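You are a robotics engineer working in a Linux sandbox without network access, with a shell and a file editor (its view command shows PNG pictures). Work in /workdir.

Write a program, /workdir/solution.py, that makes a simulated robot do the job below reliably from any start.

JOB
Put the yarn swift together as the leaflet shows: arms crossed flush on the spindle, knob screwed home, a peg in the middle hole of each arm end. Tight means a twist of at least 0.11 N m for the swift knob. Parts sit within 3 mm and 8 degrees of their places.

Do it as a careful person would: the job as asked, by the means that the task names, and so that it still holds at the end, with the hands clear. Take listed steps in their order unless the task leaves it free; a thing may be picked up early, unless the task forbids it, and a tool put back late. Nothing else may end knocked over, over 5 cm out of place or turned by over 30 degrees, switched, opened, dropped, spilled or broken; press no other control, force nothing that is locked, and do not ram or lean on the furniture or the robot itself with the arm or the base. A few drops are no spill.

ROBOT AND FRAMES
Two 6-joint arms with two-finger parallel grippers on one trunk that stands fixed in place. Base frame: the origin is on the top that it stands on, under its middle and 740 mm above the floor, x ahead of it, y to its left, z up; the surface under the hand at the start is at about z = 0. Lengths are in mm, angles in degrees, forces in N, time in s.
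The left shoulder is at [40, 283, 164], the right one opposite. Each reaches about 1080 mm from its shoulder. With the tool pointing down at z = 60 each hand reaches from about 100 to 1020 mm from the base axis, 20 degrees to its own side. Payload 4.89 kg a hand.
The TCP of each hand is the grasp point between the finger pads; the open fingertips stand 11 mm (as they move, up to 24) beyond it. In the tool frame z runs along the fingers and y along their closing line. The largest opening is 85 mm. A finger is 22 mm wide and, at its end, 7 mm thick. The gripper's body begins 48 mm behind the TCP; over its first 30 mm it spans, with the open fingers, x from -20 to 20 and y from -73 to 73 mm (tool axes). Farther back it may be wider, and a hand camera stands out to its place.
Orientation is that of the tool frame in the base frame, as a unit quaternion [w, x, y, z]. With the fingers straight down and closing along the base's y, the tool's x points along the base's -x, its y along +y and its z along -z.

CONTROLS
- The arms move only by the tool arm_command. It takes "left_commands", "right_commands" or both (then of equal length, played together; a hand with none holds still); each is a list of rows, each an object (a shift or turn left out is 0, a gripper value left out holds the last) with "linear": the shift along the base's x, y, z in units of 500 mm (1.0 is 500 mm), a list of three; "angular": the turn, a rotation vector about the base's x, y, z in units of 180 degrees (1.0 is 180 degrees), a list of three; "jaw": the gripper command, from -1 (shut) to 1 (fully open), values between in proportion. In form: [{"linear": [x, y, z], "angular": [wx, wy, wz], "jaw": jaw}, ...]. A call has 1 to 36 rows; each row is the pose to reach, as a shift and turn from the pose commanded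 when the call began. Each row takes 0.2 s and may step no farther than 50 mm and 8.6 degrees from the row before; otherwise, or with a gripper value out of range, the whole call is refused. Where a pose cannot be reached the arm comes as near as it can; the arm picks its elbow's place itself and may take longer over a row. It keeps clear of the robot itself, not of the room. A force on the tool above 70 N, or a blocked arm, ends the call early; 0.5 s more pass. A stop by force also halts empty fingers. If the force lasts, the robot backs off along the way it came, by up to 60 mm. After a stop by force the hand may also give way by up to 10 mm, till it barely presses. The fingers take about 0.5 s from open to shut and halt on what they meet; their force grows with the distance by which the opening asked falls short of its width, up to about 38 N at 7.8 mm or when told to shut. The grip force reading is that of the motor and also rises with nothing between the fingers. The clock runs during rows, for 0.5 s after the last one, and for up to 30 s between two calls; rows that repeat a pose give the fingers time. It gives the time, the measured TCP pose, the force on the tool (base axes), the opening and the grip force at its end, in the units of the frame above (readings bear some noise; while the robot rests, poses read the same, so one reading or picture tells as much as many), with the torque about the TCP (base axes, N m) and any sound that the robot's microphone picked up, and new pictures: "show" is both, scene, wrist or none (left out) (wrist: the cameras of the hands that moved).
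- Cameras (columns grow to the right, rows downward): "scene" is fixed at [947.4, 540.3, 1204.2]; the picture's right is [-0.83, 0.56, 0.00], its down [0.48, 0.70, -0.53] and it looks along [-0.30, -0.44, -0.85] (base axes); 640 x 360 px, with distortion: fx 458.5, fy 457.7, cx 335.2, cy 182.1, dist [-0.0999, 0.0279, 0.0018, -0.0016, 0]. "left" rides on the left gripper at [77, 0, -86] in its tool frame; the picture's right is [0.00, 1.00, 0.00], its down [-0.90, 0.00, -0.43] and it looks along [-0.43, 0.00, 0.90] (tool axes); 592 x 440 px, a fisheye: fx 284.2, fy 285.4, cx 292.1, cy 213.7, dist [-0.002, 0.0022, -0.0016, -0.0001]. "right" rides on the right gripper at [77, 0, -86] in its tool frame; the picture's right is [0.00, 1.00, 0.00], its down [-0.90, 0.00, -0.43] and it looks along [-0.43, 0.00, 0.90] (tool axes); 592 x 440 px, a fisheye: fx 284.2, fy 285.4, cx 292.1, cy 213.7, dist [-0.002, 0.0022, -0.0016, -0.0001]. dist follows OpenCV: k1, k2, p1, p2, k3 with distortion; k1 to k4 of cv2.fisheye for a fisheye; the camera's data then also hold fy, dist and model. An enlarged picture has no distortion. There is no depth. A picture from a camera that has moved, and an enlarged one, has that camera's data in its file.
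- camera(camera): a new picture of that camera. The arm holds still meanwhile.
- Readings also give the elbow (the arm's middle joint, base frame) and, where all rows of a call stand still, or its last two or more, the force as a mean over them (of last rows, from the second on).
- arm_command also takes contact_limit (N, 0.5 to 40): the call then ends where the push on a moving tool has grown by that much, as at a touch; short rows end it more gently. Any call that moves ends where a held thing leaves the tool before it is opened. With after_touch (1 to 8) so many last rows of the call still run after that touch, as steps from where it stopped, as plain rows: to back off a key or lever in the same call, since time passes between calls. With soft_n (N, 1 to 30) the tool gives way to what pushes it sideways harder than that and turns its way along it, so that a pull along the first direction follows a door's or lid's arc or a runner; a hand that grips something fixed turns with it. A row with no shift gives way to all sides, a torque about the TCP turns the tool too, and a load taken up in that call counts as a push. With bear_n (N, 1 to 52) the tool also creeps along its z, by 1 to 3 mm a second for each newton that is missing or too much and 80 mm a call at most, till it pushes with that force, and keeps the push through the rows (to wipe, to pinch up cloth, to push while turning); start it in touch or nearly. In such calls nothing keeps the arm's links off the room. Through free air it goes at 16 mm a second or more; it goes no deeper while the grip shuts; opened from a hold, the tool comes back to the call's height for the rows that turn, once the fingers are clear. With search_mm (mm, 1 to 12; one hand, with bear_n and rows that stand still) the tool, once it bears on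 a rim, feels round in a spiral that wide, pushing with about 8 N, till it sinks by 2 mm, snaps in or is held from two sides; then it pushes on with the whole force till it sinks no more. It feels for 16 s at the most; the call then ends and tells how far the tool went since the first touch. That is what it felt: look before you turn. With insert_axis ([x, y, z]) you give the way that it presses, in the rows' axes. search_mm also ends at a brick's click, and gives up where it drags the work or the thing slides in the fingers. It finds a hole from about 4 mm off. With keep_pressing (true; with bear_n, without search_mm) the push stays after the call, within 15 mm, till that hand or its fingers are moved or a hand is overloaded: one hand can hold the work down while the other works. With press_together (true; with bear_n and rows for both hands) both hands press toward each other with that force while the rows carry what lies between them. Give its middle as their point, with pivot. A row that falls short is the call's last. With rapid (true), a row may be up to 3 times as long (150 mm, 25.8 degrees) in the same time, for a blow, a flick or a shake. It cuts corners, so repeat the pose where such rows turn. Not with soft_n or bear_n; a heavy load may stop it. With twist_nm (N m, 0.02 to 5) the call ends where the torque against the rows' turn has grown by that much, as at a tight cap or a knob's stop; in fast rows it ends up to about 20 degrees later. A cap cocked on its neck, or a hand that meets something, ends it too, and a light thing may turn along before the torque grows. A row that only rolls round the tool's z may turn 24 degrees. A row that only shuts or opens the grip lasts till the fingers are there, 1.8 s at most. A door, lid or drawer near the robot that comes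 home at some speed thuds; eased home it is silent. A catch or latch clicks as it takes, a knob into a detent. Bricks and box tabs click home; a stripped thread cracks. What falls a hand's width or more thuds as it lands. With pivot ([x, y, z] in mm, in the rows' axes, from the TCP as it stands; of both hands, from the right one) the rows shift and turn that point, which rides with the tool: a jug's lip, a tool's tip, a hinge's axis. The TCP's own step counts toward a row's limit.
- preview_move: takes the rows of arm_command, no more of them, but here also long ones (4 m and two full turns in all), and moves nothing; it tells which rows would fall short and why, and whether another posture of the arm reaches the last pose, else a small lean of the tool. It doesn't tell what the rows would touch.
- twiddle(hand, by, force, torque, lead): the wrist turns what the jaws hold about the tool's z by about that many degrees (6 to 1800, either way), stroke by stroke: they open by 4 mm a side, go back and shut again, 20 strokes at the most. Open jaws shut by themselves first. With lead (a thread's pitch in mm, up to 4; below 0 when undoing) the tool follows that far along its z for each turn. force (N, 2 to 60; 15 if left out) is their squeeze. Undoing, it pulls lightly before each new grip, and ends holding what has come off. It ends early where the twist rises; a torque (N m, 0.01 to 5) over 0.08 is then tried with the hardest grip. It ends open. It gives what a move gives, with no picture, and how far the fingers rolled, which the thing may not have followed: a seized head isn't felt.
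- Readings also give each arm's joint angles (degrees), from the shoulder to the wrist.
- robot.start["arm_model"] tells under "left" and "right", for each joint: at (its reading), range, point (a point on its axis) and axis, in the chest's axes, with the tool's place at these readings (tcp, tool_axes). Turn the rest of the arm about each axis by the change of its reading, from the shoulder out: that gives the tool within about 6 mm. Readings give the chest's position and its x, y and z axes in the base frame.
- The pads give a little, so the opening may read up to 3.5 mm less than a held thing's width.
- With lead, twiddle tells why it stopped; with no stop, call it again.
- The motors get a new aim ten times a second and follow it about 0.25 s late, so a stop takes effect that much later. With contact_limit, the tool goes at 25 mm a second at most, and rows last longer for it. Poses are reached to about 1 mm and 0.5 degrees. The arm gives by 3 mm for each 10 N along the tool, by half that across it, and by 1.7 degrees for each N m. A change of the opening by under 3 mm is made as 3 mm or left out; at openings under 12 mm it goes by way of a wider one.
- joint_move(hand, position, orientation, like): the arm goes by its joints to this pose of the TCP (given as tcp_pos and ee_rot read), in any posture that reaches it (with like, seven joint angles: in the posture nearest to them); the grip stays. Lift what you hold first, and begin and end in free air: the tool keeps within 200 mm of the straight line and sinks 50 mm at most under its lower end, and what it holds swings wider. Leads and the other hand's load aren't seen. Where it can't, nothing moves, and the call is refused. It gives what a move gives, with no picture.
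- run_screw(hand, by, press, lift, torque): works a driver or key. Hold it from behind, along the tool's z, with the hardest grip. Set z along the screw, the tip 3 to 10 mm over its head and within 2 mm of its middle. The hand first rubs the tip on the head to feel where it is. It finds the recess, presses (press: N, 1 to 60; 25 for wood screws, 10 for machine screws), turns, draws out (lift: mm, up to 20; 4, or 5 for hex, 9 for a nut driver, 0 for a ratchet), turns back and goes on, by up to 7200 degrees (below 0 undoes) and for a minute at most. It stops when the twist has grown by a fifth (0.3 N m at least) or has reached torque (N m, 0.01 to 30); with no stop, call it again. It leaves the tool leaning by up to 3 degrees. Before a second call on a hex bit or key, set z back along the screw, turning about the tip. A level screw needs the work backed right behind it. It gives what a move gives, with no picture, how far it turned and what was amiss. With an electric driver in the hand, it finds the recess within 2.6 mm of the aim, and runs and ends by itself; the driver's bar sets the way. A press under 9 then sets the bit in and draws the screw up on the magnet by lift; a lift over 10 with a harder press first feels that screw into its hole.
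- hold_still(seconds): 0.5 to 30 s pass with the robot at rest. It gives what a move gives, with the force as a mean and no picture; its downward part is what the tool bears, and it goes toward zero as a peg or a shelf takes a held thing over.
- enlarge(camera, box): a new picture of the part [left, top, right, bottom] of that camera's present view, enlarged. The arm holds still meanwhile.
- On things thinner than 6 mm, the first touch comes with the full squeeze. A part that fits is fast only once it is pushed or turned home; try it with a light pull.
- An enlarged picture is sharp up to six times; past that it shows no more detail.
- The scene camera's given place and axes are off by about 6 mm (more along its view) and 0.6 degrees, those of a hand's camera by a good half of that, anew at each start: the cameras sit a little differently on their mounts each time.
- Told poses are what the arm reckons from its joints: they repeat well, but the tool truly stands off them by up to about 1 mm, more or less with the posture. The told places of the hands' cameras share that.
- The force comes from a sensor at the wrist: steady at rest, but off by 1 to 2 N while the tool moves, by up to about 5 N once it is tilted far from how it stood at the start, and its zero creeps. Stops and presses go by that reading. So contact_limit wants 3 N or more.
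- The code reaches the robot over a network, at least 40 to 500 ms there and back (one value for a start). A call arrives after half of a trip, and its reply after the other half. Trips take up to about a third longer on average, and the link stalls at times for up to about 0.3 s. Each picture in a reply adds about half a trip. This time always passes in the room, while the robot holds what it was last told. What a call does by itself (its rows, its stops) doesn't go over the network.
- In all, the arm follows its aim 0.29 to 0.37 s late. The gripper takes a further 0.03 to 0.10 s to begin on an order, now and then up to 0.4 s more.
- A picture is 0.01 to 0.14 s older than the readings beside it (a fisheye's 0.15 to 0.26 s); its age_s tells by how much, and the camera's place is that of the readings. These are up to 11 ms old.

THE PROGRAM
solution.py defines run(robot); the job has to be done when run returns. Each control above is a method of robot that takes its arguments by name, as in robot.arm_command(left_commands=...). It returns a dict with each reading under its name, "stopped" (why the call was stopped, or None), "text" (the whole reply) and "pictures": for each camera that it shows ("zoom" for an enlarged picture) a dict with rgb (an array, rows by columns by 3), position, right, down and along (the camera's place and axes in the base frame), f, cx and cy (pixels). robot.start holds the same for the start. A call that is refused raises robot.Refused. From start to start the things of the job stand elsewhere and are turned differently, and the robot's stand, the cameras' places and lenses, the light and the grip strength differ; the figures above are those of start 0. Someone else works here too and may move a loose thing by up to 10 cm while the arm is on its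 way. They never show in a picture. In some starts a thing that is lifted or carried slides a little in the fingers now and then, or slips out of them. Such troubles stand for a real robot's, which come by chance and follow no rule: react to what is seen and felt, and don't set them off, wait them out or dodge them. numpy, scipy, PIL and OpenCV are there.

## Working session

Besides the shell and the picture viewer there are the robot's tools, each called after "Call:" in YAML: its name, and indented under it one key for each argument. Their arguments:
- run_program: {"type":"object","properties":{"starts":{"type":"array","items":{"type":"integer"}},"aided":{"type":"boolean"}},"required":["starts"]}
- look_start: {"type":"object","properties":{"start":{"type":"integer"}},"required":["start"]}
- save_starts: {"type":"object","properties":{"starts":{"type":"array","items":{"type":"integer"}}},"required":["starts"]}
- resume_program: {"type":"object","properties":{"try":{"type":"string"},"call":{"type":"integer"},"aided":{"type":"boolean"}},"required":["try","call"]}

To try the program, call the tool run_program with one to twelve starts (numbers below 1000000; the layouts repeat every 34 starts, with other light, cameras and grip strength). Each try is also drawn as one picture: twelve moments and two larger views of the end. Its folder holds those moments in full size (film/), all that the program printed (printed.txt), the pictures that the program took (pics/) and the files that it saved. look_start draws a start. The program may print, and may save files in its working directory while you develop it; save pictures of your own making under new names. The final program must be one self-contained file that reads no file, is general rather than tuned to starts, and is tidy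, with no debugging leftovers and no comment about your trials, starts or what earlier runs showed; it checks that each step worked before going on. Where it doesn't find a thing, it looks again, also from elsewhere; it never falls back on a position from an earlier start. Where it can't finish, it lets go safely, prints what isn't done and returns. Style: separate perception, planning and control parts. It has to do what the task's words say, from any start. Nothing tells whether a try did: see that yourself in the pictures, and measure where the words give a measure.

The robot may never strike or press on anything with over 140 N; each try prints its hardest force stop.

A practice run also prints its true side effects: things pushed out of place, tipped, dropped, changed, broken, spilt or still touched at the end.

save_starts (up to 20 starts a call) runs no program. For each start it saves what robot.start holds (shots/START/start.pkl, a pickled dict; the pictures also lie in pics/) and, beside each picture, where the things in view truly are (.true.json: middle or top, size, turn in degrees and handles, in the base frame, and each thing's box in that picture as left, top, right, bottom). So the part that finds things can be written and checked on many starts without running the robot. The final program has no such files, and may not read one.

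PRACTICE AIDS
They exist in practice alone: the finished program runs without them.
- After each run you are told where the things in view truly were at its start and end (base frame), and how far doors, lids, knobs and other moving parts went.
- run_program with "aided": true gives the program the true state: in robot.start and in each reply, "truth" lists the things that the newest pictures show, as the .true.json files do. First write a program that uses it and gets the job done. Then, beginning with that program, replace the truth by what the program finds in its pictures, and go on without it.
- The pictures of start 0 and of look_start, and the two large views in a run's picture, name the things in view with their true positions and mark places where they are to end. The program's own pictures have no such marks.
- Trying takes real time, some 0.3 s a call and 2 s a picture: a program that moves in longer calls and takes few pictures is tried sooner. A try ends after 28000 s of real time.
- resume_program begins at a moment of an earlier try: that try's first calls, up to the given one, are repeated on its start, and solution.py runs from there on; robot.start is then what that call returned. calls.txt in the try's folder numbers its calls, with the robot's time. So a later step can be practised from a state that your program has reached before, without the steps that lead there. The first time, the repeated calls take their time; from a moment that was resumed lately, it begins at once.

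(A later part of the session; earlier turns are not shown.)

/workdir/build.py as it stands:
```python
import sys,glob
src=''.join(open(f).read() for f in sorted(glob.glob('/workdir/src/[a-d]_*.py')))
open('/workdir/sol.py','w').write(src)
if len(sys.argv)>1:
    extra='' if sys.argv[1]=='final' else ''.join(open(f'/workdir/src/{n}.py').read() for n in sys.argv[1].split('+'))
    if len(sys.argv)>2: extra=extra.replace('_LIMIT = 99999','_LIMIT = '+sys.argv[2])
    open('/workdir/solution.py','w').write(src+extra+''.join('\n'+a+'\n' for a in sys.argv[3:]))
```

Call:
run_program:
  starts: [2056,2058,2061,2063,2073,2040,2088,2103]
  aided: true

```text
start 2056: the program ran to its end; ended at 1787 s after 800 calls; force stops 0; side effects: sw peg0 on the floor; picture: runs/039_start2056/film.png
truly, at the start (base frame, mm): swift stand middle [506.0, -34.0, 31.0], turned 154.0 degrees; pale arm middle [508.0, -325.0, 27.0], turned 174.0 degrees; dark arm middle [501.0, -395.0, 27.0], turned 174.0 degrees; swift peg middle [453.0, 213.0, 55.0], turned 90.0 degrees; swift peg middle [454.0, 293.0, 55.0], turned 90.0 degrees; swift peg middle [528.0, 212.0, 55.0], turned 90.0 degrees; swift peg middle [529.0, 292.0, 55.0], turned 90.0 degrees; swift knob middle [610.0, 331.0, 30.0], turned 145.0 degrees; swift peg board middle [529.0, 252.0, 9.0], turned 90.0 degrees; swift arm board middle [504.0, -360.0, 9.0], turned 84.0 degrees; swift leaflet middle [205.0, 34.0, 133.0], turned 93.0 degrees
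truly, at the end (base frame, mm): swift stand middle [507.0, -33.0, 31.0], turned 154.0 degrees; pale arm middle [507.0, -33.0, 41.0], turned -34.0 degrees; dark arm middle [507.0, -33.0, 41.0], turned 57.0 degrees; swift peg middle [895.0, -56.0, -731.0], turned 51.0 degrees; swift peg middle [396.0, 42.0, 87.0], turned 157.0 degrees; swift peg middle [580.0, 78.0, 87.0], turned 180.0 degrees; swift peg middle [618.0, -107.0, 87.0], turned -35.0 degrees; swift knob middle [507.0, -33.0, 63.0], turned -50.0 degrees
No peg is in sight.
No peg is in sight.
No peg is in sight.
No peg is in sight.
Not done: peg
real 2384s cpu 427s calls 801 [' -70.0] the left forearm leant on something, up to 4 N chest']

start 2058: the program ran to its end; ended at 1749 s after 710 calls; force stops 0; side effects: none; picture: runs/039_start2058/film.png
truly, at the start (base frame, mm): swift stand middle [543.0, -112.0, 31.0], turned -158.0 degrees; pale arm middle [482.0, -324.0, 27.0], turned 6.0 degrees; dark arm middle [492.0, -419.0, 27.0], turned -173.0 degrees; swift peg middle [414.0, 214.0, 55.0], turned 94.0 degrees; swift peg middle [408.0, 293.0, 55.0], turned 94.0 degrees; swift peg middle [489.0, 219.0, 55.0], turned 94.0 degrees; swift peg middle [483.0, 299.0, 55.0], turned 94.0 degrees; swift knob middle [538.0, 228.0, 30.0], turned 112.0 degrees; swift arm board middle [488.0, -384.0, 9.0], turned 97.0 degrees; swift peg board middle [486.0, 259.0, 9.0], turned 94.0 degrees; swift leaflet middle [199.0, 90.0, 133.0], turned 92.0 degrees
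truly, at the end (base frame, mm): swift stand middle [543.0, -112.0, 31.0], turned -158.0 degrees; pale arm middle [544.0, -112.0, 41.0], turned 22.0 degrees; dark arm middle [544.0, -112.0, 41.0], turned 110.0 degrees; swift peg middle [590.0, -238.0, 87.0], turned -161.0 degrees; swift peg middle [497.0, 13.0, 87.0], turned -79.0 degrees; swift peg middle [419.0, -161.0, 87.0], turned -5.0 degrees; swift peg middle [668.0, -63.0, 87.0], turned 123.0 degrees; swift knob middle [543.0, -112.0, 63.0], turned 152.0 degrees
The swift is put together.
real 2204s cpu 302s calls 711

start 2061: the program ran to its end; ended at 1812 s after 814 calls; force stops 0; side effects: none; picture: runs/039_start2061/film.png
truly, at the start (base frame, mm): swift stand middle [549.0, -17.0, 31.0], turned 117.0 degrees; pale arm middle [481.0, -269.0, 27.0], turned 20.0 degrees; dark arm middle [507.0, -358.0, 27.0], turned -161.0 degrees; swift peg middle [431.0, 202.0, 55.0], turned 87.0 degrees; swift peg middle [436.0, 282.0, 55.0], turned 87.0 degrees; swift peg middle [506.0, 198.0, 55.0], turned 87.0 degrees; swift peg middle [511.0, 277.0, 55.0], turned 87.0 degrees; swift knob middle [577.0, 206.0, 30.0], turned 114.0 degrees; swift arm board middle [496.0, -325.0, 9.0], turned 109.0 degrees; swift peg board middle [509.0, 237.0, 9.0], turned 87.0 degrees; swift leaflet middle [207.0, 65.0, 133.0], turned 82.0 degrees
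truly, at the end (base frame, mm): swift stand middle [544.0, -15.0, 31.0], turned 117.0 degrees; pale arm middle [544.0, -15.0, 41.0], turned 117.0 degrees; dark arm middle [544.0, -15.0, 41.0], turned -151.0 degrees; swift peg middle [606.0, -136.0, 88.0], turned 121.0 degrees; swift peg middle [483.0, 104.0, 88.0], turned 145.0 degrees; swift peg middle [662.0, 49.0, 87.0], turned -38.0 degrees; swift peg middle [427.0, -79.0, 87.0], turned -154.0 degrees; swift knob middle [544.0, -15.0, 63.0], turned 140.0 degrees
No knob is in sight.
The swift is put together.
real 2365s cpu 351s calls 815

start 2063: the program ran to its end; ended at 1829 s after 785 calls; force stops 0; side effects: none; picture: runs/039_start2063/film.png
truly, at the start (base frame, mm): swift stand middle [496.0, -16.0, 31.0], turned 3.0 degrees; pale arm middle [480.0, -237.0, 27.0], turned -5.0 degrees; dark arm middle [457.0, -353.0, 27.0], turned -169.0 degrees; swift peg middle [390.0, 229.0, 55.0], turned 87.0 degrees; swift peg middle [394.0, 309.0, 55.0], turned 87.0 degrees; swift peg middle [465.0, 226.0, 55.0], turned 87.0 degrees; swift peg middle [468.0, 306.0, 55.0], turned 87.0 degrees; swift knob middle [669.0, 371.0, 12.0], turned -65.0 degrees; swift peg board middle [467.0, 266.0, 9.0], turned 87.0 degrees; swift arm board middle [450.0, -319.0, 9.0], turned 101.0 degrees; swift leaflet middle [183.0, 39.0, 133.0], turned 93.0 degrees
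truly, at the end (base frame, mm): swift stand middle [494.0, -15.0, 31.0], turned 2.0 degrees; pale arm middle [495.0, -16.0, 41.0], turned 178.0 degrees; dark arm middle [495.0, -15.0, 41.0], turned -93.0 degrees; swift peg middle [501.0, 118.0, 87.0], turned 114.0 degrees; swift peg middle [628.0, -20.0, 87.0], turned 57.0 degrees; swift peg middle [487.0, -149.0, 87.0], turned 88.0 degrees; swift peg middle [362.0, -10.0, 87.0], turned -28.0 degrees; swift knob middle [494.0, -15.0, 63.0], turned -129.0 degrees
The swift is put together.
real 2484s cpu 438s calls 786

start 2073: the program ran to its end; ended at 1682 s after 772 calls; force stops 0; side effects: none; picture: runs/039_start2073/film.png
truly, at the start (base frame, mm): swift stand middle [501.0, -51.0, 31.0], turned 163.0 degrees; pale arm middle [514.0, -334.0, 27.0], turned -169.0 degrees; dark arm middle [517.0, -475.0, 14.0], turned -172.0 degrees; swift peg middle [454.0, 197.0, 55.0], turned 91.0 degrees; swift peg middle [452.0, 277.0, 55.0], turned 91.0 degrees; swift peg middle [529.0, 199.0, 55.0], turned 91.0 degrees; swift peg middle [527.0, 279.0, 55.0], turned 91.0 degrees; swift knob middle [615.0, 179.0, 30.0], turned 139.0 degrees; swift peg board middle [528.0, 239.0, 9.0], turned 91.0 degrees; swift arm board middle [521.0, -368.0, 9.0], turned 101.0 degrees; swift leaflet middle [219.0, -6.0, 133.0], turned 93.0 degrees
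truly, at the end (base frame, mm): swift stand middle [461.0, -61.0, 31.0], turned -165.0 degrees; pale arm middle [461.0, -61.0, 41.0], turned -164.0 degrees; dark arm middle [461.0, -61.0, 41.0], turned -75.0 degrees; swift peg middle [495.0, -191.0, 87.0], turned 137.0 degrees; swift peg middle [427.0, 68.0, 87.0], turned -30.0 degrees; swift peg middle [590.0, -23.0, 87.0], turned -46.0 degrees; swift peg middle [333.0, -98.0, 87.0], turned 24.0 degrees; swift knob middle [461.0, -61.0, 63.0], turned -46.0 degrees
The swift is put together.
real 2263s cpu 349s calls 773

start 2040: the program ran to its end; ended at 2205 s after 933 calls; force stops 0; side effects: none; picture: runs/039_start2040/film.png
truly, at the start (base frame, mm): swift stand middle [483.0, -63.0, 31.0], turned -79.0 degrees; pale arm middle [494.0, -302.0, 27.0], turned 173.0 degrees; dark arm middle [494.0, -431.0, 22.0], turned 2.0 degrees; swift peg middle [436.0, 209.0, 55.0], turned 100.0 degrees; swift peg middle [423.0, 287.0, 55.0], turned 100.0 degrees; swift peg middle [510.0, 221.0, 55.0], turned 100.0 degrees; swift peg middle [497.0, 300.0, 55.0], turned 100.0 degrees; swift knob middle [612.0, 253.0, 30.0], turned 134.0 degrees; swift peg board middle [503.0, 260.0, 9.0], turned 100.0 degrees; swift arm board middle [490.0, -337.0, 9.0], turned 83.0 degrees
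truly, at the end (base frame, mm): swift stand middle [482.0, -62.0, 31.0], turned -79.0 degrees; pale arm middle [482.0, -62.0, 41.0], turned 9.0 degrees; dark arm middle [482.0, -62.0, 41.0], turned -79.0 degrees; swift peg middle [613.0, -41.0, 87.0], turned -32.0 degrees; swift peg middle [350.0, -83.0, 87.0], turned -108.0 degrees; swift peg middle [507.0, -194.0, 87.0], turned 137.0 degrees; swift peg middle [457.0, 70.0, 87.0], turned -176.0 degrees; swift knob middle [482.0, -62.0, 63.0], turned -73.0 degrees
The swift is put together.
real 3000s cpu 630s calls 934

start 2088: the program ran to its end; ended at 616 s after 314 calls; force stops 0; side effects: sw knob on the floor; picture: runs/039_start2088/film.png
truly, at the start (base frame, mm): swift stand middle [529.0, -97.0, 31.0], turned 127.0 degrees; pale arm middle [498.0, -328.0, 27.0], turned -174.0 degrees; dark arm middle [505.0, -398.0, 27.0], turned -174.0 degrees; swift peg middle [422.0, 195.0, 55.0], turned 92.0 degrees; swift peg middle [420.0, 275.0, 55.0], turned 92.0 degrees; swift peg middle [497.0, 198.0, 55.0], turned 92.0 degrees; swift peg middle [495.0, 278.0, 55.0], turned 92.0 degrees; swift knob middle [616.0, 209.0, 30.0], turned 81.0 degrees; swift peg board middle [496.0, 238.0, 9.0], turned 92.0 degrees; swift arm board middle [501.0, -363.0, 9.0], turned 96.0 degrees
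truly, at the end (base frame, mm): swift stand middle [529.0, -96.0, 31.0], turned 127.0 degrees; pale arm middle [530.0, -95.0, 41.0], turned -6.0 degrees; dark arm middle [529.0, -95.0, 41.0], turned -95.0 degrees; swift peg middle [422.0, 195.0, 55.0], turned 92.0 degrees; swift peg middle [420.0, 275.0, 55.0], turned 92.0 degrees; swift peg middle [497.0, 198.0, 55.0], turned 92.0 degrees; swift peg middle [495.0, 278.0, 55.0], turned 92.0 degrees
No knob is in sight.
No knob is in sight.
No knob is in sight.
No knob is in sight.
Not done: knob, peg, peg, peg, peg
real 818s cpu 123s calls 315

start 2103: the program ran to its end; ended at 1627 s after 742 calls; force stops 0; side effects: none; picture: runs/039_start2103/film.png
truly, at the start (base frame, mm): swift stand middle [558.0, 6.0, 31.0], turned -100.0 degrees; pale arm middle [505.0, -322.0, 27.0], turned 174.0 degrees; dark arm middle [498.0, -392.0, 27.0], turned 174.0 degrees; swift peg middle [425.0, 197.0, 55.0], turned 99.0 degrees; swift peg middle [413.0, 276.0, 55.0], turned 99.0 degrees; swift peg middle [499.0, 208.0, 55.0], turned 99.0 degrees; swift peg middle [487.0, 287.0, 55.0], turned 99.0 degrees; swift knob middle [615.0, 340.0, 14.0], turned 83.0 degrees; swift arm board middle [501.0, -357.0, 9.0], turned 84.0 degrees; swift peg board middle [493.0, 248.0, 9.0], turned 99.0 degrees; swift leaflet middle [198.0, -69.0, 133.0], turned 90.0 degrees
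truly, at the end (base frame, mm): swift stand middle [555.0, 7.0, 31.0], turned -100.0 degrees; pale arm middle [555.0, 7.0, 41.0], turned 174.0 degrees; dark arm middle [555.0, 7.0, 41.0], turned -98.0 degrees; swift peg middle [537.0, -126.0, 87.0], turned 108.0 degrees; swift peg middle [423.0, 23.0, 87.0], turned 3.0 degrees; swift peg middle [689.0, -8.0, 87.0], turned 156.0 degrees; swift peg middle [574.0, 140.0, 87.0], turned 134.0 degrees; swift knob middle [555.0, 7.0, 63.0], turned -49.0 degrees
The swift is put together.
real 2194s cpu 350s calls 743 ['30.0] the left upper arm leant on something, up to 7 N chest']
```

```bash
cd /workdir && python3 build.py final && python3 lint.py; wc -l solution.py; awk 'length>120' solution.py | wc -l; grep -n "self.gains" solution.py
```

```text
unused def run
unused local edges eye
2177 lines; over 120: 0
2176 solution.py
0
413:        self.picture, self.pose, self.riders, self.gains = picture, frame, list(riders), gains
473:        balanced = self.smooth * np.float32(self.gains) ** ramp(burnt_out, 2, 0)
1545:        self.mount, self.gains = np.eye(4), 1.0
1549:        self.gains = white_balance(self.view(self.lens))
1665:        return View(picture, camera_pose(picture) @ self.mount, riders, self.gains)
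```

```bash
cd /workdir && cat src/a_model.py
```

```text
"""Put a yarn swift together: pale arm, dark arm, knob, four pegs.

The file has four parts: models of the things, perception, planning and control.
Lengths are in mm, angles in degrees, forces in N. A pose is a 4 x 4 matrix; a
step is a shift followed by a rotation vector.
"""
from collections import namedtuple
from functools import cached_property, lru_cache, partial
from itertools import product

import cv2
import numpy as np
from numpy.linalg import inv, norm
from scipy.ndimage import map_coordinates
from scipy.optimize import least_squares
from scipy.spatial.transform import Rotation
from scipy.stats import siegelslopes


class Setback(Exception):
    """Something did not go as planned; the step has to be looked at anew."""


# ======================================================================================
# Models: geometry and the shapes of the things
# ======================================================================================

AXES = np.eye(3)
AHEAD, LEFT, UP = AXES
TOOL_DOWN = np.diag([-1.0, 1.0, -1.0])
PALE, BROWN, RED, METAL = range(4)
TABLE_BLUE = np.array([0.845, 1.0, 1.165])

SPINDLE_TOP = 62.0
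ARM_SEAT = 41.0          # height of the middle of an arm on the stand
KNOB_START = 59.0        # height of the knob's foot where the thread takes it
KNOB_HOME = 51.5
THREAD_PITCH = 1.25
HOLE_PLACES = (105.0, 135.0, 165.0)
PIN_LENGTH = 12.0
SHAFT = 14.0             # a peg's width below its head
BOARD_TOP = 18.0


def unit(vectors):
    return vectors / np.maximum(norm(vectors, axis=-1, keepdims=True), 1e-9)


def dot(first, second):
    return np.sum(first * second, axis=-1)


def wrapped(angle, period=360.0):
    return (angle + period / 2) % period - period / 2


def turn(vector):
    return cv2.Rodrigues(np.radians(np.asarray(vector, float)))[0]


def turn_vector(rotation):
    return Rotation.from_matrix(rotation).as_rotvec(degrees=True)


def angle_between(first, second):
    return np.degrees(np.arctan2(norm(np.cross(first, second)), np.dot(first, second)))


def swing(start, end):
    """The shortest rotation vector that takes one direction to another."""
    axis = np.cross(start, end)
    if norm(axis) < 1e-6:
        axis = np.cross(start, AXES[np.argmin(np.abs(start))])
    return unit(axis) * angle_between(start, end)


def pose(position=(0, 0, 0), rotation=AXES):
    frame = np.eye(4)
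    frame[:3, :3], frame[:3, 3] = rotation, position
    return frame


def spin(angle):
    return pose(rotation=turn(UP * angle))


def carry(frame, points):
    return np.asarray(points, float) @ frame[:3, :3].T + frame[:3, 3]


def shifted(frame, shift):
    return pose(shift) @ frame


def motion(step, pivot):
    """The rigid motion that turns about a pivot and shifts it."""
    rotation = turn(step[3:])
    return pose(pivot + step[:3] - rotation @ pivot, rotation)


def difference(end, start):
    return np.r_[end[:3, 3] - start[:3, 3], turn_vector(end[:3, :3] @ start[:3, :3].T)]


def heading(frame):
    return np.degrees(np.arctan2(frame[1, 0], frame[0, 0]))


def circle(count):
    angles = np.arange(count) * 2 * np.pi / count
    return np.c_[np.cos(angles), np.sin(angles), np.zeros(count)]


def edge_rows(points, first, second, colour, rounding=0.0, detail=np.inf):
    """Edge samples: point, the normals of the two faces that meet there, colour, the radius
    by which the edge is rounded and the coarsest pixel at which it still shows as a crease."""
    first, second = np.broadcast_to(first, points.shape), np.broadcast_to(second, points.shape)
    return np.c_[points, first, second, np.tile([colour, rounding, detail], (len(points), 1))]


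def box_edges(centre, half, bevel, colour, rounded=False):
    rows = []
    for along, i, j in ((0, 1, 2), (1, 2, 0), (2, 0, 1)):
        reach = half[along] - bevel - 1
        spread = np.outer(np.linspace(-reach, reach, max(2, int(min(reach, 6 + reach / 3)))), AXES[along])
        detail = 0.25 if along == 0 else np.inf
        for first, second in product((AXES[i], -AXES[i]), (AXES[j], -AXES[j])):
            corner = centre + spread + first * half[i] + second * half[j]
            slope = unit(first + second)
            if rounded:
                rows.append(edge_rows(corner - bevel * (first + second), first, second, colour, bevel))
            else:
                rows.append(edge_rows(corner - bevel * second, first, slope, colour, detail=detail))
                rows.append(edge_rows(corner - bevel * first, slope, second, colour, detail=detail))
    return rows


def profile_normals(profile):
    sides = np.diff(profile, axis=0)
    return unit(np.c_[sides[:, 1], -sides[:, 0]])


def ring_edges(profile, colours, centre=(0, 0, 0), rounding=0.0):
    """The circles at the inner corners of a turned (radius, height) profile."""
    normals = profile_normals(profile)
    colours = np.broadcast_to(colours, len(normals))
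    rows = []
    for (radius, height), first, second, colour in zip(profile[1:], normals, normals[1:], colours[1:]):
        out = circle(int(4 * radius) + 4)
        rows.append(edge_rows(centre + out * radius + UP * height, out * first[0] + UP * first[1],
                              out * second[0] + UP * second[1], colour, rounding))
    return rows


def flank_edges(profile, colours, eye):
    """The lines along which the flanks of a turned profile curve out of sight."""
    normals = profile_normals(profile)
    colours = np.broadcast_to(colours, len(normals))
    rows = []
    for start, end, (outward, upward), colour in zip(profile, profile[1:], normals, colours):
        if outward < 0.1:
            continue
        cosine = (start[0] - upward * (eye[2] - start[1]) / outward) / max(norm(eye[:2]), 1e-6)
        if abs(cosine) >= 1:
            continue
        count = int(norm(np.subtract(end, start)) / 1.6) + 1
        flank = np.linspace(start, end, 2 * count + 1)[1::2]
        for side in (-1, 1):
            angle = np.arctan2(eye[1], eye[0]) + side * np.arccos(cosine)
            out = np.array([np.cos(angle), np.sin(angle), 0])
            points = flank[:, :1] * out + flank[:, 1:] * UP
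            normal, lean = out * outward + UP * upward, 0.1 * unit(eye - points)
            rows.append(edge_rows(points, normal + lean, normal - lean, colour))
    return rows


Block = namedtuple("Block", "centre half round", defaults=[False])


class Shape:
    """A solid. Its blocks, boxes or upright cylinders, enclose it roughly; a passing hand keeps
    the berth from it."""
    colours = ()
    berth = 14.0

    def __init__(self, name, blocks):
        self.name = name
        self.blocks = [Block(np.array(b.centre, float), np.array(b.half, float), b.round) for b in blocks]

    def distance(self, points):
        nearest = np.inf
        for block in self.blocks:
            offset = np.abs(points - block.centre)
            x, y, z = np.moveaxis(offset - block.half, -1, 0)
            if block.round:
                x, y = np.hypot(offset[..., 0], offset[..., 1]) - block.half[0], -np.inf
            outside = np.sqrt(np.maximum(x, 0) ** 2 + np.maximum(y, 0) ** 2 + np.maximum(z, 0) ** 2)
            nearest = np.minimum(nearest, outside + np.minimum(np.maximum(np.maximum(x, y), z), 0))
        return nearest

    def meets(self, starts, directions):
        """Which of these rays run into a block."""
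        hit = np.zeros(len(directions), bool)
        directions = np.where(np.abs(directions) < 1e-6, 1e-6, directions)
        for block in self.blocks:
            middle = (block.centre - starts) / directions
            spread = (block.half - 0.4) / np.abs(directions)
            enters, leaves = (middle - spread).max(axis=1), (middle + spread).min(axis=1)
            if block.round:
                flat, offset = directions[:, :2], (block.centre - starts)[..., :2]
                closest = dot(offset, flat) / dot(flat, flat)
                room = block.half[0] ** 2 - dot(offset, offset) + closest * dot(offset, flat)
                chord = np.sqrt(np.maximum(room, 0) / dot(flat, flat))
                enters, leaves = np.maximum(enters, closest - chord), np.minimum(leaves, closest + chord)
            hit |= leaves > np.maximum(enters, 0.5)
        return hit


class StandShape(Shape):
    colours = (PALE, BROWN)
    spindle = [(4, 33), (4, 59), (4, 61), (3, SPINDLE_TOP), (0, SPINDLE_TOP)]

    def __init__(self):
        super().__init__("stand", [Block((0, 0, 11), (110, 22, 11)), Block((0, 0, 11), (22, 110, 11)),
                                   Block((0, 0, 27), (30, 30, 5), True), Block((0, 0, 47), (4, 4, 15), True)])
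        rows = ring_edges([(27.9, 22), (27.9, 29.9), (0, 29.9)], BROWN, rounding=2.0)
        rows += ring_edges([(0, 22.2), (29.9, 22.2), (29.9, 30)], BROWN) + ring_edges(self.spindle[2:], METAL)
        for foot in self.blocks[:2]:
            edges = np.vstack(box_edges(foot.centre, foot.half, 3.0, PALE, rounded=True))
            rows.append(edges[(norm(edges[:, :2], axis=1) > 33) & (edges[:, 2] > 6)])
        self.fixed = np.vstack(rows)

    def edges(self, eye):
        return np.vstack([self.fixed] + flank_edges(self.spindle[:2], METAL, eye))

    def inside(self, points):
        return self.distance(points) < -0.9


class ArmShape(Shape):
    """An arm about its middle, x along it, the peg holes upward."""
    width = 28.0
    middle = np.zeros(3)

    def __init__(self, name, colour, notch_up):
        level = -4.5 if notch_up else 4.5
        super().__init__(name, [Block((-97.15, 0, 0), (82.85, 14, 9)), Block((97.15, 0, 0), (82.85, 14, 9)),
                                Block((0, 0, level), (14.3, 14, 4.5))])
        self.colours, self.notch_up = (colour,), notch_up
        rows = [row for block in self.blocks for row in box_edges(block.centre, block.half, 0.8, colour)]
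        rows += ring_edges([(6, 4.5), (5.4, 4.5), (4.4, 3.5), (4.4, -3.5), (5.4, -4.5), (6, -4.5)], colour, UP * level)
        for side, place in product((-1, 1), HOLE_PLACES):
            rows += ring_edges([(6, 9), (4.8, 9), (3.8, 8), (3.8, 0)], colour, AHEAD * side * place)
        self.fixed = np.vstack(rows)
        self.cloud = np.array(list(product(np.linspace(-180, 180, 49), (-14, 0, 14), (-9, 9))))

    def edges(self, eye):
        return self.fixed

    def inside(self, points):
        x, y, z = np.abs(points[..., 0]), np.abs(points[..., 1]), points[..., 2]
        notch = (x < 15.2) & (z > -0.9 if self.notch_up else z < 0.9)
        holes = (np.hypot(x, y) < 5.6) | ((z > 0) & (np.hypot(np.abs(np.abs(x - 135) - 15) - 15, y) < 5))
        return (x < 179.2) & (y < 13.9) & (np.abs(z) < 8.9) & (y + np.abs(z) < 22) & ~notch & ~holes


class TurnedShape(Shape):
    """A knob or a peg: a profile turned about z, its foot at the origin."""

    def __init__(self, name, profile, colours, blocks, grip_height, width):
        super().__init__(name, blocks)
        self.profile, self.segment_colours = np.array(profile, float), colours
        self.colours, self.middle, self.width = tuple(set(colours)), UP * grip_height, width
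        self.fixed = np.vstack(ring_edges(self.profile, colours))
        self.bore = self.profile[0, 0]
        self.outer = self.profile[np.argmin(self.profile[:, 1]):]
        heights = np.union1d(self.outer[:, 1], np.arange(0, self.outer[-1, 1], 8))
        self.cloud = np.vstack([circle(12) * self.radius(height) + UP * height for height in heights])

    def radius(self, heights):
        return np.interp(heights, self.outer[1:-1, 1], self.outer[1:-1, 0])

    def edges(self, eye):
        return np.vstack([self.fixed] + flank_edges(self.profile, self.segment_colours, eye))

    def inside(self, points):
        radius, height = np.hypot(points[..., 0], points[..., 1]), points[..., 2]
        bore = (radius < self.bore * 1.25) & (height < 3)
        return (radius < self.radius(height) - 0.15) & (height > 0.1) & (height < self.outer[-1, 1] - 0.1) & ~bore


class LeafletShape(Shape):
    """The leaflet leans back like a tent; the origin is the middle of its front foot."""
    middle = -96 * AHEAD
    gyration = 200.0     # a push this far off its middle turns it by a radian for as long a way
    berth = 32.0

    def __init__(self):
        super().__init__("leaflet", [])

    def distance(self, points):
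        x, y, z = np.moveaxis(points, -1, 0)
        section = np.maximum(np.maximum(0.859 * x + 0.512 * z, -0.991 * (x + 193) + 0.131 * z), z - 265)
        beside = np.abs(y) - 210
        return np.hypot(np.maximum(section, 0), np.maximum(beside, 0)) + np.minimum(np.maximum(section, beside), 0)


STAND = StandShape()
PALE_ARM = ArmShape("pale arm", PALE, notch_up=True)
DARK_ARM = ArmShape("dark arm", BROWN, notch_up=False)
ARMS = (PALE_ARM, DARK_ARM)
KNOB = TurnedShape(
    "knob", [(4.3, 3), (4.3, 0.7), (5, 0), (9, 0), (9, 4.5), (16.5, 7), (16.5, 19), (12, 23), (0, 23)], [RED] * 8,
    [Block((0, 0, 2.5), (9, 9, 2.5), True), Block((0, 0, 14), (16.5, 16.5, 9), True)], 13, 33.0)
PEG = TurnedShape(
    "peg", [(0, 0), (2.8, 0), (3.6, 1), (3.6, 11.99), (8, 12), (8, 16), (7, 20), (7, 82), (9.5, 87), (9.5, 93),
            (5, 98), (0, 98)], [PALE] * 7 + [RED] * 4,
    [Block((0, 0, 6), (3.6, 3.6, 6), True), Block((0, 0, 48), (7.8, 7.8, 36), True),
     Block((0, 0, 90), (9.5, 9.5, 8), True)], 90, 19.0)
LEAFLET = LeafletShape()


class Body:
    """A shape at a pose."""

    def __init__(self, shape, frame):
        self.shape, self.pose = shape, frame

    @property
    def position(self):
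        return self.pose[:3, 3]

    @property
    def axis(self):
        return self.pose[:3, 2]

    @property
    def middle(self):
        return carry(self.pose, self.shape.middle)

    @property
    def cloud(self):
        return carry(self.pose, self.shape.cloud)

    def local(self, points):
        return (points - self.position) @ self.pose[:3, :3]

    def distance(self, points):
        return self.shape.distance(self.local(points))

    def meets(self, starts, directions):
        return self.shape.meets(self.local(starts), directions @ self.pose[:3, :3])


def fingertip(opening):
    """How far the fingertips stand beyond the TCP."""
    return np.sqrt(57.5 ** 2 - (opening / 2 - 6) ** 2) - 33.4


def gripper_shape(opening):
    """The gripper as its own camera sees it."""
    tip, inner = fingertip(opening), opening / 2
    blocks = [Block((0, 0, -75), (25, 75, 27))]
    for side in (-1, 1):
        blocks += [Block((0, side * (inner + 5), tip - 19), (12.5, 5.5, 20.5)),
                   Block((0, side * (inner + 12), tip - 28), (11, 5, 22)),
                   Block((0, side * (inner * 5 / 6 + 20), tip - 58), (21, inner / 6 + 16, 19))]
    return Shape("gripper", blocks)


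@lru_cache(maxsize=None)
def gripper_cloud(opening):
    """Points on the fingers, their linkage, the palm and the camera, in the tool frame."""
    tip, inner = fingertip(opening), opening / 2
    knuckle = np.array([62.0, -58.0]) + np.array([7.0, -24.0]) * (opening / 85) ** 1.5
    outline = np.array([(inner, tip - 37), (inner, tip), (inner + 7, tip), (inner + 13, tip - 14),
                        (inner + 15, tip - 37), (inner + 31, tip - 46), knuckle, (50, -105)])
    points = []
    for start, end in zip(outline, outline[1:]):
        for y, z in np.linspace(start, end, int(norm(end - start) / 7) + 2)[1:]:
            half = 11 if z > tip - 40 else 16
            points += product(np.linspace(-half, half, 4), (-y, y), [z])
    points += product((-20, 0, 20), np.linspace(-inner - 12, inner + 12, 7), (-48, -63))
    points += product((-20, 20), (-inner - 8, inner + 8), [tip - 39])
    points += product(np.linspace(40, 100, 6), np.linspace(-24, 24, 5), (-76, -100, -125))
    return np.vstack([points] + [circle(20) * 42 + UP * z for z in (-78, -95, -115, -135, -160)])
```

```bash
cd /workdir && sed -n 1,420p src/b_see.py
```

```text
# ======================================================================================
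# Perception: pictures, fitting models to them, finding things on the table
# ======================================================================================

def camera_pose(picture):
    axes = np.column_stack([picture["right"], picture["down"], picture["along"]])
    return pose(picture["position"], Rotation.from_matrix(axes).as_matrix())


def ramp(values, zero, one):
    return np.clip((values - zero) / (one - zero), 0, 1)


def sample(image, pixels):
    """The image's values at these pixels, which come as rows of points."""
    pixels = pixels.astype(np.float32)
    return cv2.remap(image, pixels[..., 0], pixels[..., 1], cv2.INTER_LINEAR, borderMode=cv2.BORDER_REPLICATE)


class View:
    """A picture with its camera's pose, the bodies that ride in front of that camera and the
    gains that take out its colour cast."""

    def __init__(self, picture, frame, riders=(), gains=1.0):
        self.picture, self.pose, self.riders, self.gains = picture, frame, list(riders), gains
        self.fisheye = picture.get("model") == "fisheye"
        self.focal = np.array([picture["f"], picture.get("fy", picture["f"])])
        self.centre = np.array([picture["cx"], picture["cy"]])
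        self.size = np.array(picture["rgb"].shape[1::-1])

    @property
    def eye(self):
        return self.pose[:3, 3]

    def bent(self, angle):
        return angle * np.polyval(np.r_[self.picture["dist"][::-1], 1], angle ** 2)

    def project(self, points):
        local = (points - self.eye) @ self.pose[:3, :3]
        if not self.fisheye:
            return self.centre + self.focal * local[..., :2] / np.maximum(local[..., 2:], 1e-3)
        angle = np.arctan2(norm(local[..., :2], axis=-1, keepdims=True), local[..., 2:])
        return self.centre + self.focal * self.bent(angle) * unit(local[..., :2])

    def rays(self, pixels):
        flat = (pixels - self.centre) / self.focal
        radius = norm(flat, axis=-1, keepdims=True)
        angle = 2 * radius - self.bent(radius) if self.fisheye else np.arctan(radius)
        return np.concatenate([unit(flat) * np.sin(angle), np.cos(angle)], axis=-1) @ self.pose[:3, :3].T

    def shows(self, pixels, margin=5):
        within = np.all((pixels > margin) & (pixels < self.size - 1 - margin), axis=-1)
        return within & (norm(pixels - self.centre, axis=-1) < 290) if self.fisheye else within

    @cached_property
    def unhidden(self):
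        """The pixels that show the room and not the hand or its load."""
        pixels = np.stack(np.meshgrid(np.arange(2, self.size[0], 4), np.arange(2, self.size[1], 4)), axis=-1)
        free = self.shows(pixels, 2).ravel()
        for body in self.riders:
            free &= ~body.meets(self.eye, self.rays(pixels).reshape(-1, 3))
        free = cv2.erode(free.reshape(pixels.shape[:2]).astype(np.float32), np.ones((3, 3)))
        return cv2.resize(free, tuple(map(int, self.size)), interpolation=cv2.INTER_NEAREST)

    def clear(self, pixels):
        """How free the sight is at these rows of pixels, from 0 to 1."""
        return sample(self.unhidden, pixels) * self.shows(pixels)

    def commands(self, points):
        """Whether there is a clear sight of all these points."""
        return np.all(self.clear(self.project(points)[None]))

    @cached_property
    def smooth(self):
        return cv2.GaussianBlur(self.picture["rgb"].astype(np.float32) / 255, (0, 0), 0.7)

    @cached_property
    def brightness(self):
        return self.smooth.max(axis=2)

    @cached_property
    def likeness(self):
        """How well each pixel matches each material's colour, from 0 to 1."""
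        burnt_out = ramp(self.smooth, 0.9, 1.0).sum(axis=2, keepdims=True)
        balanced = self.smooth * np.float32(self.gains) ** ramp(burnt_out, 2, 0)
        hue, saturation, _ = cv2.split(cv2.cvtColor(balanced, cv2.COLOR_RGB2HSV))
        hue, value = (hue + 60) % 360 - 60, self.brightness
        lit = ramp(value, 0.05, 0.11)

        def band(hues, dull, vivid):
            return ramp(hue, hues[0], hues[1]) * ramp(hue, hues[3], hues[2]) * ramp(saturation, dull, vivid) * lit

        blue = band((178, 194, 232, 255), 0.05, 0.12)
        faint = 0.07 - 0.05 * ramp(value, 0.9, 0.97)
        bleached = band((8, 18, 70, 90), faint, faint + 0.05) * ramp(saturation, 0.32, 0.24) * ramp(value, 0.5, 0.65)
        pale = np.maximum(band((25, 31, 65, 80), 0.12, 0.2), bleached)
        brown = band((7, 13, 26, 32), 0.2, 0.35)
        return {PALE: pale, BROWN: brown, RED: band((-40, -22, 8, 14), 0.15, 0.3),
                "wood": np.minimum(pale + brown, 1), "green": band((85, 110, 172, 190), 0.08, 0.16),
                "blue": blue, "white": ramp(saturation, 0.26, 0.17) * ramp(value, 0.2, 0.35) * (1 - blue)}

    @cached_property
    def warm(self):
        return np.dstack([self.likeness[colour] for colour in (PALE, BROWN, RED)])

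    @cached_property
    def shades(self):
        return cv2.GaussianBlur(np.sqrt(self.picture["rgb"].astype(np.float32) + 10), (0, 0), 0.9)

    @cached_property
    def grain(self):
        """The slope of the shades that is just more than noise."""
        return max(0.05, 3 * float(np.median(norm(np.gradient(self.shades, axis=1), axis=2))))


def white_balance(view):
    """The gains that give the table top its own blue, in this camera and this light."""
    pixels = view.project(np.array([list(product(range(340, 620, 8), range(-520, 440, 8), [0]))]))
    colours = sample(view.smooth, pixels)[view.clear(pixels) > 0.9]
    top = colours[(colours[:, 2] > np.maximum(colours[:, 1], 0.15)) & (colours[:, 2] < 0.95)]
    return np.clip(TABLE_BLUE / np.median(top / top[:, 1:2], axis=0), 0.8, 1.25) if len(top) > 100 else 1.0


# Visible edge samples: place, normal across the line of sight, pixel, pixels per mm along that
# normal, colour, and whether another colour lies behind.
Sight = namedtuple("Sight", "points normals pixels across colours outline")
Match = namedtuple("Match", "outline edges count")
RAY_STEPS = np.geomspace(0.5, 90, 18)[:, None]
REACH = 12


def body_sight(body, view, others):
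    eye = body.local(view.eye)
    edges = body.shape.edges(eye)
    edges = edges[view.shows(view.project(carry(body.pose, edges[:, :3])))]
    first, second, rounding = edges[:, 3:6], edges[:, 6:9], edges[:, 10]
    rays = unit(eye - edges[:, :3])
    facing, bend = (dot(first, rays), dot(second, rays)), dot(first, second)
    resolved = norm(eye - edges[:, :3], axis=1) / view.focal[0] < edges[:, 11]
    contour = facing[0] * facing[1] < 0
    keep = contour | ((np.minimum(*facing) > 0) & (rounding == 0) & (bend < 0.9) & resolved)
    normals = unit(np.cross(np.cross(first, second), rays))
    normals *= np.where(dot(normals, first + second) < 0, -1, 1)[:, None]
    points = edges[:, :3] + rounding[:, None] * normals
    points, normals, rays, contour = points[keep], normals[keep], rays[keep], contour[keep]
    colours = edges[keep, 9].astype(int)

    hidden = body.shape.inside(points[:, None] + rays[:, None] * RAY_STEPS).any(axis=1)
    against_self = body.shape.inside((points + 1.5 * normals)[:, None] - rays[:, None] * RAY_STEPS).any(axis=1)
    outline = contour & (colours != METAL) & ~(against_self & ((colours != BROWN) | (body.shape is not STAND)))
    points, normals, rays = carry(body.pose, points), normals @ body.pose[:3, :3].T, rays @ body.pose[:3, :3].T
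    for other in others:
        hidden |= other.meets(points, rays)
        if other.shape.colours:
            outline &= ~(np.isin(colours, other.shape.colours) & other.meets(points + 1.5 * normals, -rays))
    pixels = view.project(points)
    across = (view.project(points + 0.1 * normals) - pixels) * 10
    return Sight(*(a[~hidden] for a in (points, normals, pixels, across, colours, outline)))


def sight(bodies, view, around):
    everything = list(dict.fromkeys([*bodies, *around, *view.riders]))
    parts = [body_sight(body, view, [other for other in everything if other is not body]) for body in bodies]
    return Sight(*map(np.concatenate, zip(*parts)))


def best_peaks(response, floor, ceiling):
    """For each row of responses: the offset of its best peak from the middle, and whether it has one."""
    inner = response[:, 1:-1]
    offsets = np.arange(inner.shape[1]) - inner.shape[1] // 2
    peaks = (inner > response[:, :-2]) & (inner >= response[:, 2:]) & (inner > floor)
    scores = peaks * np.minimum(inner, ceiling) * np.exp(-1.5 * (offsets / offsets[-1]) ** 2)
    best, rows = scores.argmax(axis=1), np.arange(len(scores))
    before, top, after = (response[rows, best + k] for k in range(3))
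    return offsets[best] + 0.5 * (after - before) / np.maximum(2 * top - before - after, 1e-6), peaks.any(axis=1)


def own_colour(view, seen, offsets):
    """How much the picture looks like each sample's colour at a row of pixel offsets from it."""
    own = np.minimum(seen.colours, RED)[:, None, None]
    return np.take_along_axis(sample(view.warm, seen.pixels[:, None] + offsets), own, axis=2)[..., 0]


def fall(rows):
    """By how much the values fall along each row."""
    return cv2.filter2D(rows, -1, np.array([[1, 2, 3, 3, 0, -3, -3, -2, -1]], np.float32) / 9)[:, 4:-4]


def outline_offsets(view, seen, window):
    """How far outside each outline sample the body's colour ends (mm), and where it does so. A sunlit
    body tints what lies beside it, fading out gently; there the step in brightness marks its end."""
    pitch = np.maximum(window / REACH, 0.4 / norm(seen.across, axis=1))
    probes = np.arange(-REACH - 5, REACH + 6)[:, None] * (seen.across * pitch[:, None])[:, None]
    colour, shades = own_colour(view, seen, probes), sample(view.shades, seen.pixels[:, None] + probes)
    sharp = ramp(norm(fall(shades), axis=2), 0.3, 1.5)
    dimming = ramp(fall(np.log(shades.max(axis=2))), 0.05, 0.2) * colour[:, 2:-6]
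    offsets, found = best_peaks(fall(colour) * sharp, 0.3, 0.7)
    steps, stepped = best_peaks(dimming * fall(shades.max(axis=2)), 1.0, 3.0)
    return np.where(found, offsets, steps) * pitch, (found | stepped) & seen.outline


def colour_ends(view, seen):
    """At which samples the body's colour lies just within the outline, and ends or dims just beyond it."""
    scale = norm(seen.across, axis=1, keepdims=True)
    offsets = scale * [-1.0, -0.4, 0.6, 1.2, 1.8] + [-1.5, -0.5, 1.5, 3.0, 4.0]
    probes = offsets[..., None] * unit(seen.across)[:, None]
    colour, brightness = own_colour(view, seen, probes), sample(view.brightness, seen.pixels[:, None] + probes)
    colour[:, 2:] *= brightness[:, 2:] > 0.6 * brightness[:, :2].max(axis=1, keepdims=True)
    return colour[:, :2].max(axis=1) - colour[:, 2:].min(axis=1) > 0.4


def shade_lines(view, pixels, across, offsets):
    """The shades at these pixel offsets across an edge, averaged along it."""
    normal = unit(across)[:, None]
    probes, tangent = pixels[:, None] + normal * offsets[..., None], normal[..., ::-1] * [1, -1]
    return sum(sample(view.shades, probes + tangent * slide) for slide in (-2, 0, 2)) / 3


def edge_offsets(view, seen, window):
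    """How far from each edge sample the picture has an edge (mm), and where it has one."""
    scale = norm(seen.across, axis=1)
    pitch = np.maximum(window * scale, 2.0) / REACH
    offsets = np.arange(-REACH - 1, REACH + 2) * pitch[:, None]
    slope = norm(shade_lines(view, seen.pixels, seen.across, offsets + 0.7)
                 - shade_lines(view, seen.pixels, seen.across, offsets - 0.7), axis=2) / 1.4
    offsets, found = best_peaks(slope, view.grain, 4 * view.grain)
    return offsets * pitch / scale, found


def move_all(bodies, rigid):
    for body in bodies:
        body.pose = rigid @ body.pose


def fit_step(bodies, views, around, finder, window, prior, stiffness):
    """Move the bodies as one toward the edges found within the window."""
    pivot = bodies[0].position
    rows, gaps, spreads = [], [], []
    for view in views:
        seen = sight(bodies, view, around)
        if len(seen.points):
            offsets, found = finder(view, seen, window)
            rows.append(np.c_[seen.normals, np.radians(np.cross(seen.points - pivot, seen.normals))][found])
            gaps.append(offsets[found])
            spreads.append(np.maximum(window / 4, 0.6 / norm(seen.across[found], axis=1)))
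    if sum(map(len, gaps)) < 8:
        return
    rows, gaps, spreads = map(np.concatenate, (rows, gaps, spreads))
    strayed = difference(bodies[0].pose, prior)
    step, trust = np.zeros(6), min(1.0, 20 / len(gaps))
    for softness in (3, 2, 1.4, 1, 1):
        weights = trust / np.maximum(spreads, 0.3) ** 2 / (1 + ((gaps - rows @ step) / (softness * spreads)) ** 2) ** 2
        weighted = rows.T * weights
        step = np.linalg.solve(weighted @ rows + stiffness, weighted @ gaps - stiffness @ strayed)
    move_all(bodies, motion(step, pivot))


def slide_along(arm, views, around, reach):
    """Shift an arm along its length to where its holes and cross edges show best."""
    along, shifts = arm.pose[:3, 0], np.arange(-reach, reach + 0.1, 0.2)
    scores = -0.02 * np.abs(shifts)
    for view in views:
        seen = sight([arm], view, around)
        crossing = np.abs(seen.normals @ along) > 0.4
        points, across = seen.points[crossing], seen.across[crossing]
        for i, shift in enumerate(shifts if len(points) > 8 else []):
            pair = shade_lines(view, view.project(points + shift * along), across, np.array([-0.8, 0.8]))
            scores[i] += np.tanh(norm(pair[:, 1] - pair[:, 0], axis=1) / 1.6 / (3 * view.grain)).sum()
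    arm.pose = shifted(arm.pose, along * shifts[np.argmax(scores)])


def agreement(bodies, views, around=(), tolerance=0.4):
    """The shares of the outline and of all edges that the pictures bear out."""
    outline, edges = [[]], [[]]
    for view in views:
        seen = sight(bodies, view, around)
        if len(seen.points):
            outline.append(colour_ends(view, seen)[seen.outline])
            edges.append(edge_offsets(view, seen, tolerance)[1])
    outline, edges = np.concatenate(outline), np.concatenate(edges)
    return Match(outline.sum() / (len(outline) + 3), edges.sum() / (len(edges) + 3), len(edges))


def fit(bodies, views, around, slack, window, axes=AXES, prior=None, coarse=outline_offsets, slide=3.0):
    """Fit bodies, as one rigid thing, to the pictures: coarsely to the outline of their colours,
    then to their edges. Slack tells how far the first body may lie from its prior pose, as a
    step in the given axes; the window tells how far from its present pose it is sought, and
    the slide how far an arm is sought along its length at least."""
    prior = bodies[0].pose if prior is None else prior
    basis = np.kron(np.eye(2), axes)
    stiffness = basis @ np.diag(1.0 / np.square(slack)) @ basis.T
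    slide = max(slide, window)
    while window > 1.2:
        fit_step(bodies, views, around, coarse, window, prior, stiffness)
        window *= 0.65
    if len(bodies) == 1 and bodies[0].shape in ARMS:
        slide_along(bodies[0], views, around, slide)
    for window in (0.9, 0.6, 0.4, 0.4):
        fit_step(bodies, views, around, edge_offsets, window, prior, stiffness)
    return agreement(bodies, views, around)


def believable(match):
    """Clear edges make up for an outline that is lost against a background of the same colour."""
    return match.count > 30 and match.edges > 0.5 and match.outline > (0.3 if match.edges > 0.82 else 0.55)


def merit(match):
    return (match.edges - 0.55) * match.count + 100 * match.outline


def keep_best(body, fits):
    """Put the body at the best of these matches and poses; true if the pictures bear it out."""
    match, body.pose = max(fits, key=lambda found: merit(found[0]))
    return believable(match)


def believable_in(views, body, around, slack, window, **options):
    """Fit one body anew, and leave it where it was unless the pictures bear the fit out. Its outline
    can mislead before a background of its own colour, so it is sought by its edges alone as well."""
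    before, fits = body.pose, []
    for coarse, reach in ((outline_offsets, window), (edge_offsets, 3.0), (edge_offsets, 0.0)):
        body.pose = before
        fits.append((fit([body], views, around, slack, reach, coarse=coarse, **options), body.pose))
    if keep_best(body, fits):
        return True
    body.pose = before
    return False


def best_guess(body, guesses, views, around, slack, window, enough=0.82, **options):
    """Fit the body from each guessed pose, unless the first agrees well enough, and keep the fit
    that the pictures bear out best."""
    fits = []
    for guess in guesses:
        body.pose = guess
        match = fit([body], views, around, slack, window, **options)
        fits.append((match, body.pose))
        if len(fits) == 1 and believable(match) and min(match.outline, match.edges) > enough:
            break
    return keep_best(body, fits)


def fit_load(part, tool, views, around):
    """Find how a part sits between the pads, on which it can only slide and swivel."""
    axes, pads, slack = tool[:3, :3], carry(tool, UP * 10), (6, 1, 2, 1, 6, 1)

    def slipped(pitches, slides):
        return [motion(np.r_[axes[:, 2] * slide, axes[:, 1] * pitch], pads) @ part.pose
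                for pitch, slide in product(sorted(pitches, key=abs), slides)]

    found = (believable_in(views, part, around, slack, 5, axes=axes) or best_guess(
        part, slipped(range(-24, 25, 12), (0, 8)), views, around, (12, 1, 8, 1, 15, 1), 14, axes=axes))
    if found and part.shape is PEG:
        best_guess(part, slipped(range(-9, 10), [0]), views, around, slack, 0, enough=0.9, axes=axes)
    return found


def rolled(frame, angle):
    return frame @ pose(rotation=turn(AHEAD * angle))


def identify_arm(arm, views, wide_views, around):
    """Find the line of an arm, whose ends show in the wide views, and then how it is rolled. If it fits
    poorly, it may have been placed wrongly along that line."""
    axes, level = arm.pose[:3, :3], pose(arm.position * [1, 1, 0]) @ spin(heading(arm.pose))
    guesses = [rolled(shifted(level, UP * height), roll) for height, roll in product((12, 30, 48), (0, 45, 90))]
    best_guess(arm, [arm.pose] + guesses, views + wide_views, around, (20, 20, 15, 0.1, 5, 5), 14, axes=axes)
    for step, slide in ((15, 0), (90, 150)):
        guesses = [rolled(arm.pose, roll) for roll in sorted(range(-180, 180, step), key=abs)]
        found = best_guess(arm, guesses, views, around, (8, 5, 5, 8, 2, 2), 5, axes=axes, slide=slide)
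        if found and agreement([arm], views, around).edges > 0.8:
            break
    return found


def identify(part, views, wide_views, around):
    """Find how a roughly known part lies, from two close views."""
    if part.shape in ARMS:
        return identify_arm(part, views, wide_views, around)
    if part.shape is KNOB:
        leans = [0 * AHEAD, 180 * AHEAD] + [axis * tilt for tilt in (20, 44, 90, 140) for axis in circle(10)]
        guesses = [pose(part.middle, turn(lean)) @ pose(-KNOB.middle) for lean in leans]
        return best_guess(part, guesses, views, around, (10, 10, 10, 20, 20, 20), 9)
    leans = [0 * AHEAD] + [part.pose[:3, :3] @ axis * 12 for axis in circle(6)]
    guesses = [motion(np.r_[0, 0, 0, lean], part.middle) @ part.pose for lean in leans]
    return best_guess(part, guesses, views, around, (20, 20, 20, 12, 12, 12), 9)


def mount_correction(views, stand):
    """How a camera truly sits, from views of the stand: the correction to its told pose, and
    the largest disagreement that is left among the views (mm)."""
    sightings = []
    for view in views:
        seen = Body(STAND, stand.pose)
        if not believable_in([view], seen, (), (15, 15, 10, 2, 2, 5), 16):
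            return None, np.inf
        sightings.append(inv(view.pose) @ seen.pose)

    def gaps(values):
        mount, level = pose(values[:3], turn(values[3:6])), pose((*values[6:8], 0)) @ spin(values[8])
        return np.array([difference(view.pose @ mount @ seen, level) for view, seen in zip(views, sightings)])

    def misfit(values):
        return np.r_[(gaps(values) / (0.25, 0.25, 0.4, 0.3, 0.3, 0.1)).ravel(), values[:3] / 5, values[3:6] / 0.6]

    values = least_squares(misfit, np.r_[np.zeros(6), stand.position[:2], heading(stand.pose)]).x
    return pose(values[:3], turn(values[3:6])), norm(gaps(values)[:, :3], axis=1).max()


class Chart:
    """The table seen from straight above, pieced together from wide views."""
    CELL = 4.0
    GRID = np.stack(np.meshgrid(np.arange(160, 900, CELL), np.arange(-780, 780, CELL), indexing="ij"), axis=-1)

    def __init__(self, views):
        self.views = views
        top = (self.layer("blue", 0) + self.layer("green", 0) > 0.7).astype(np.uint8)
        top = cv2.morphologyEx(top, cv2.MORPH_OPEN, np.ones((5, 5))) > 0
```

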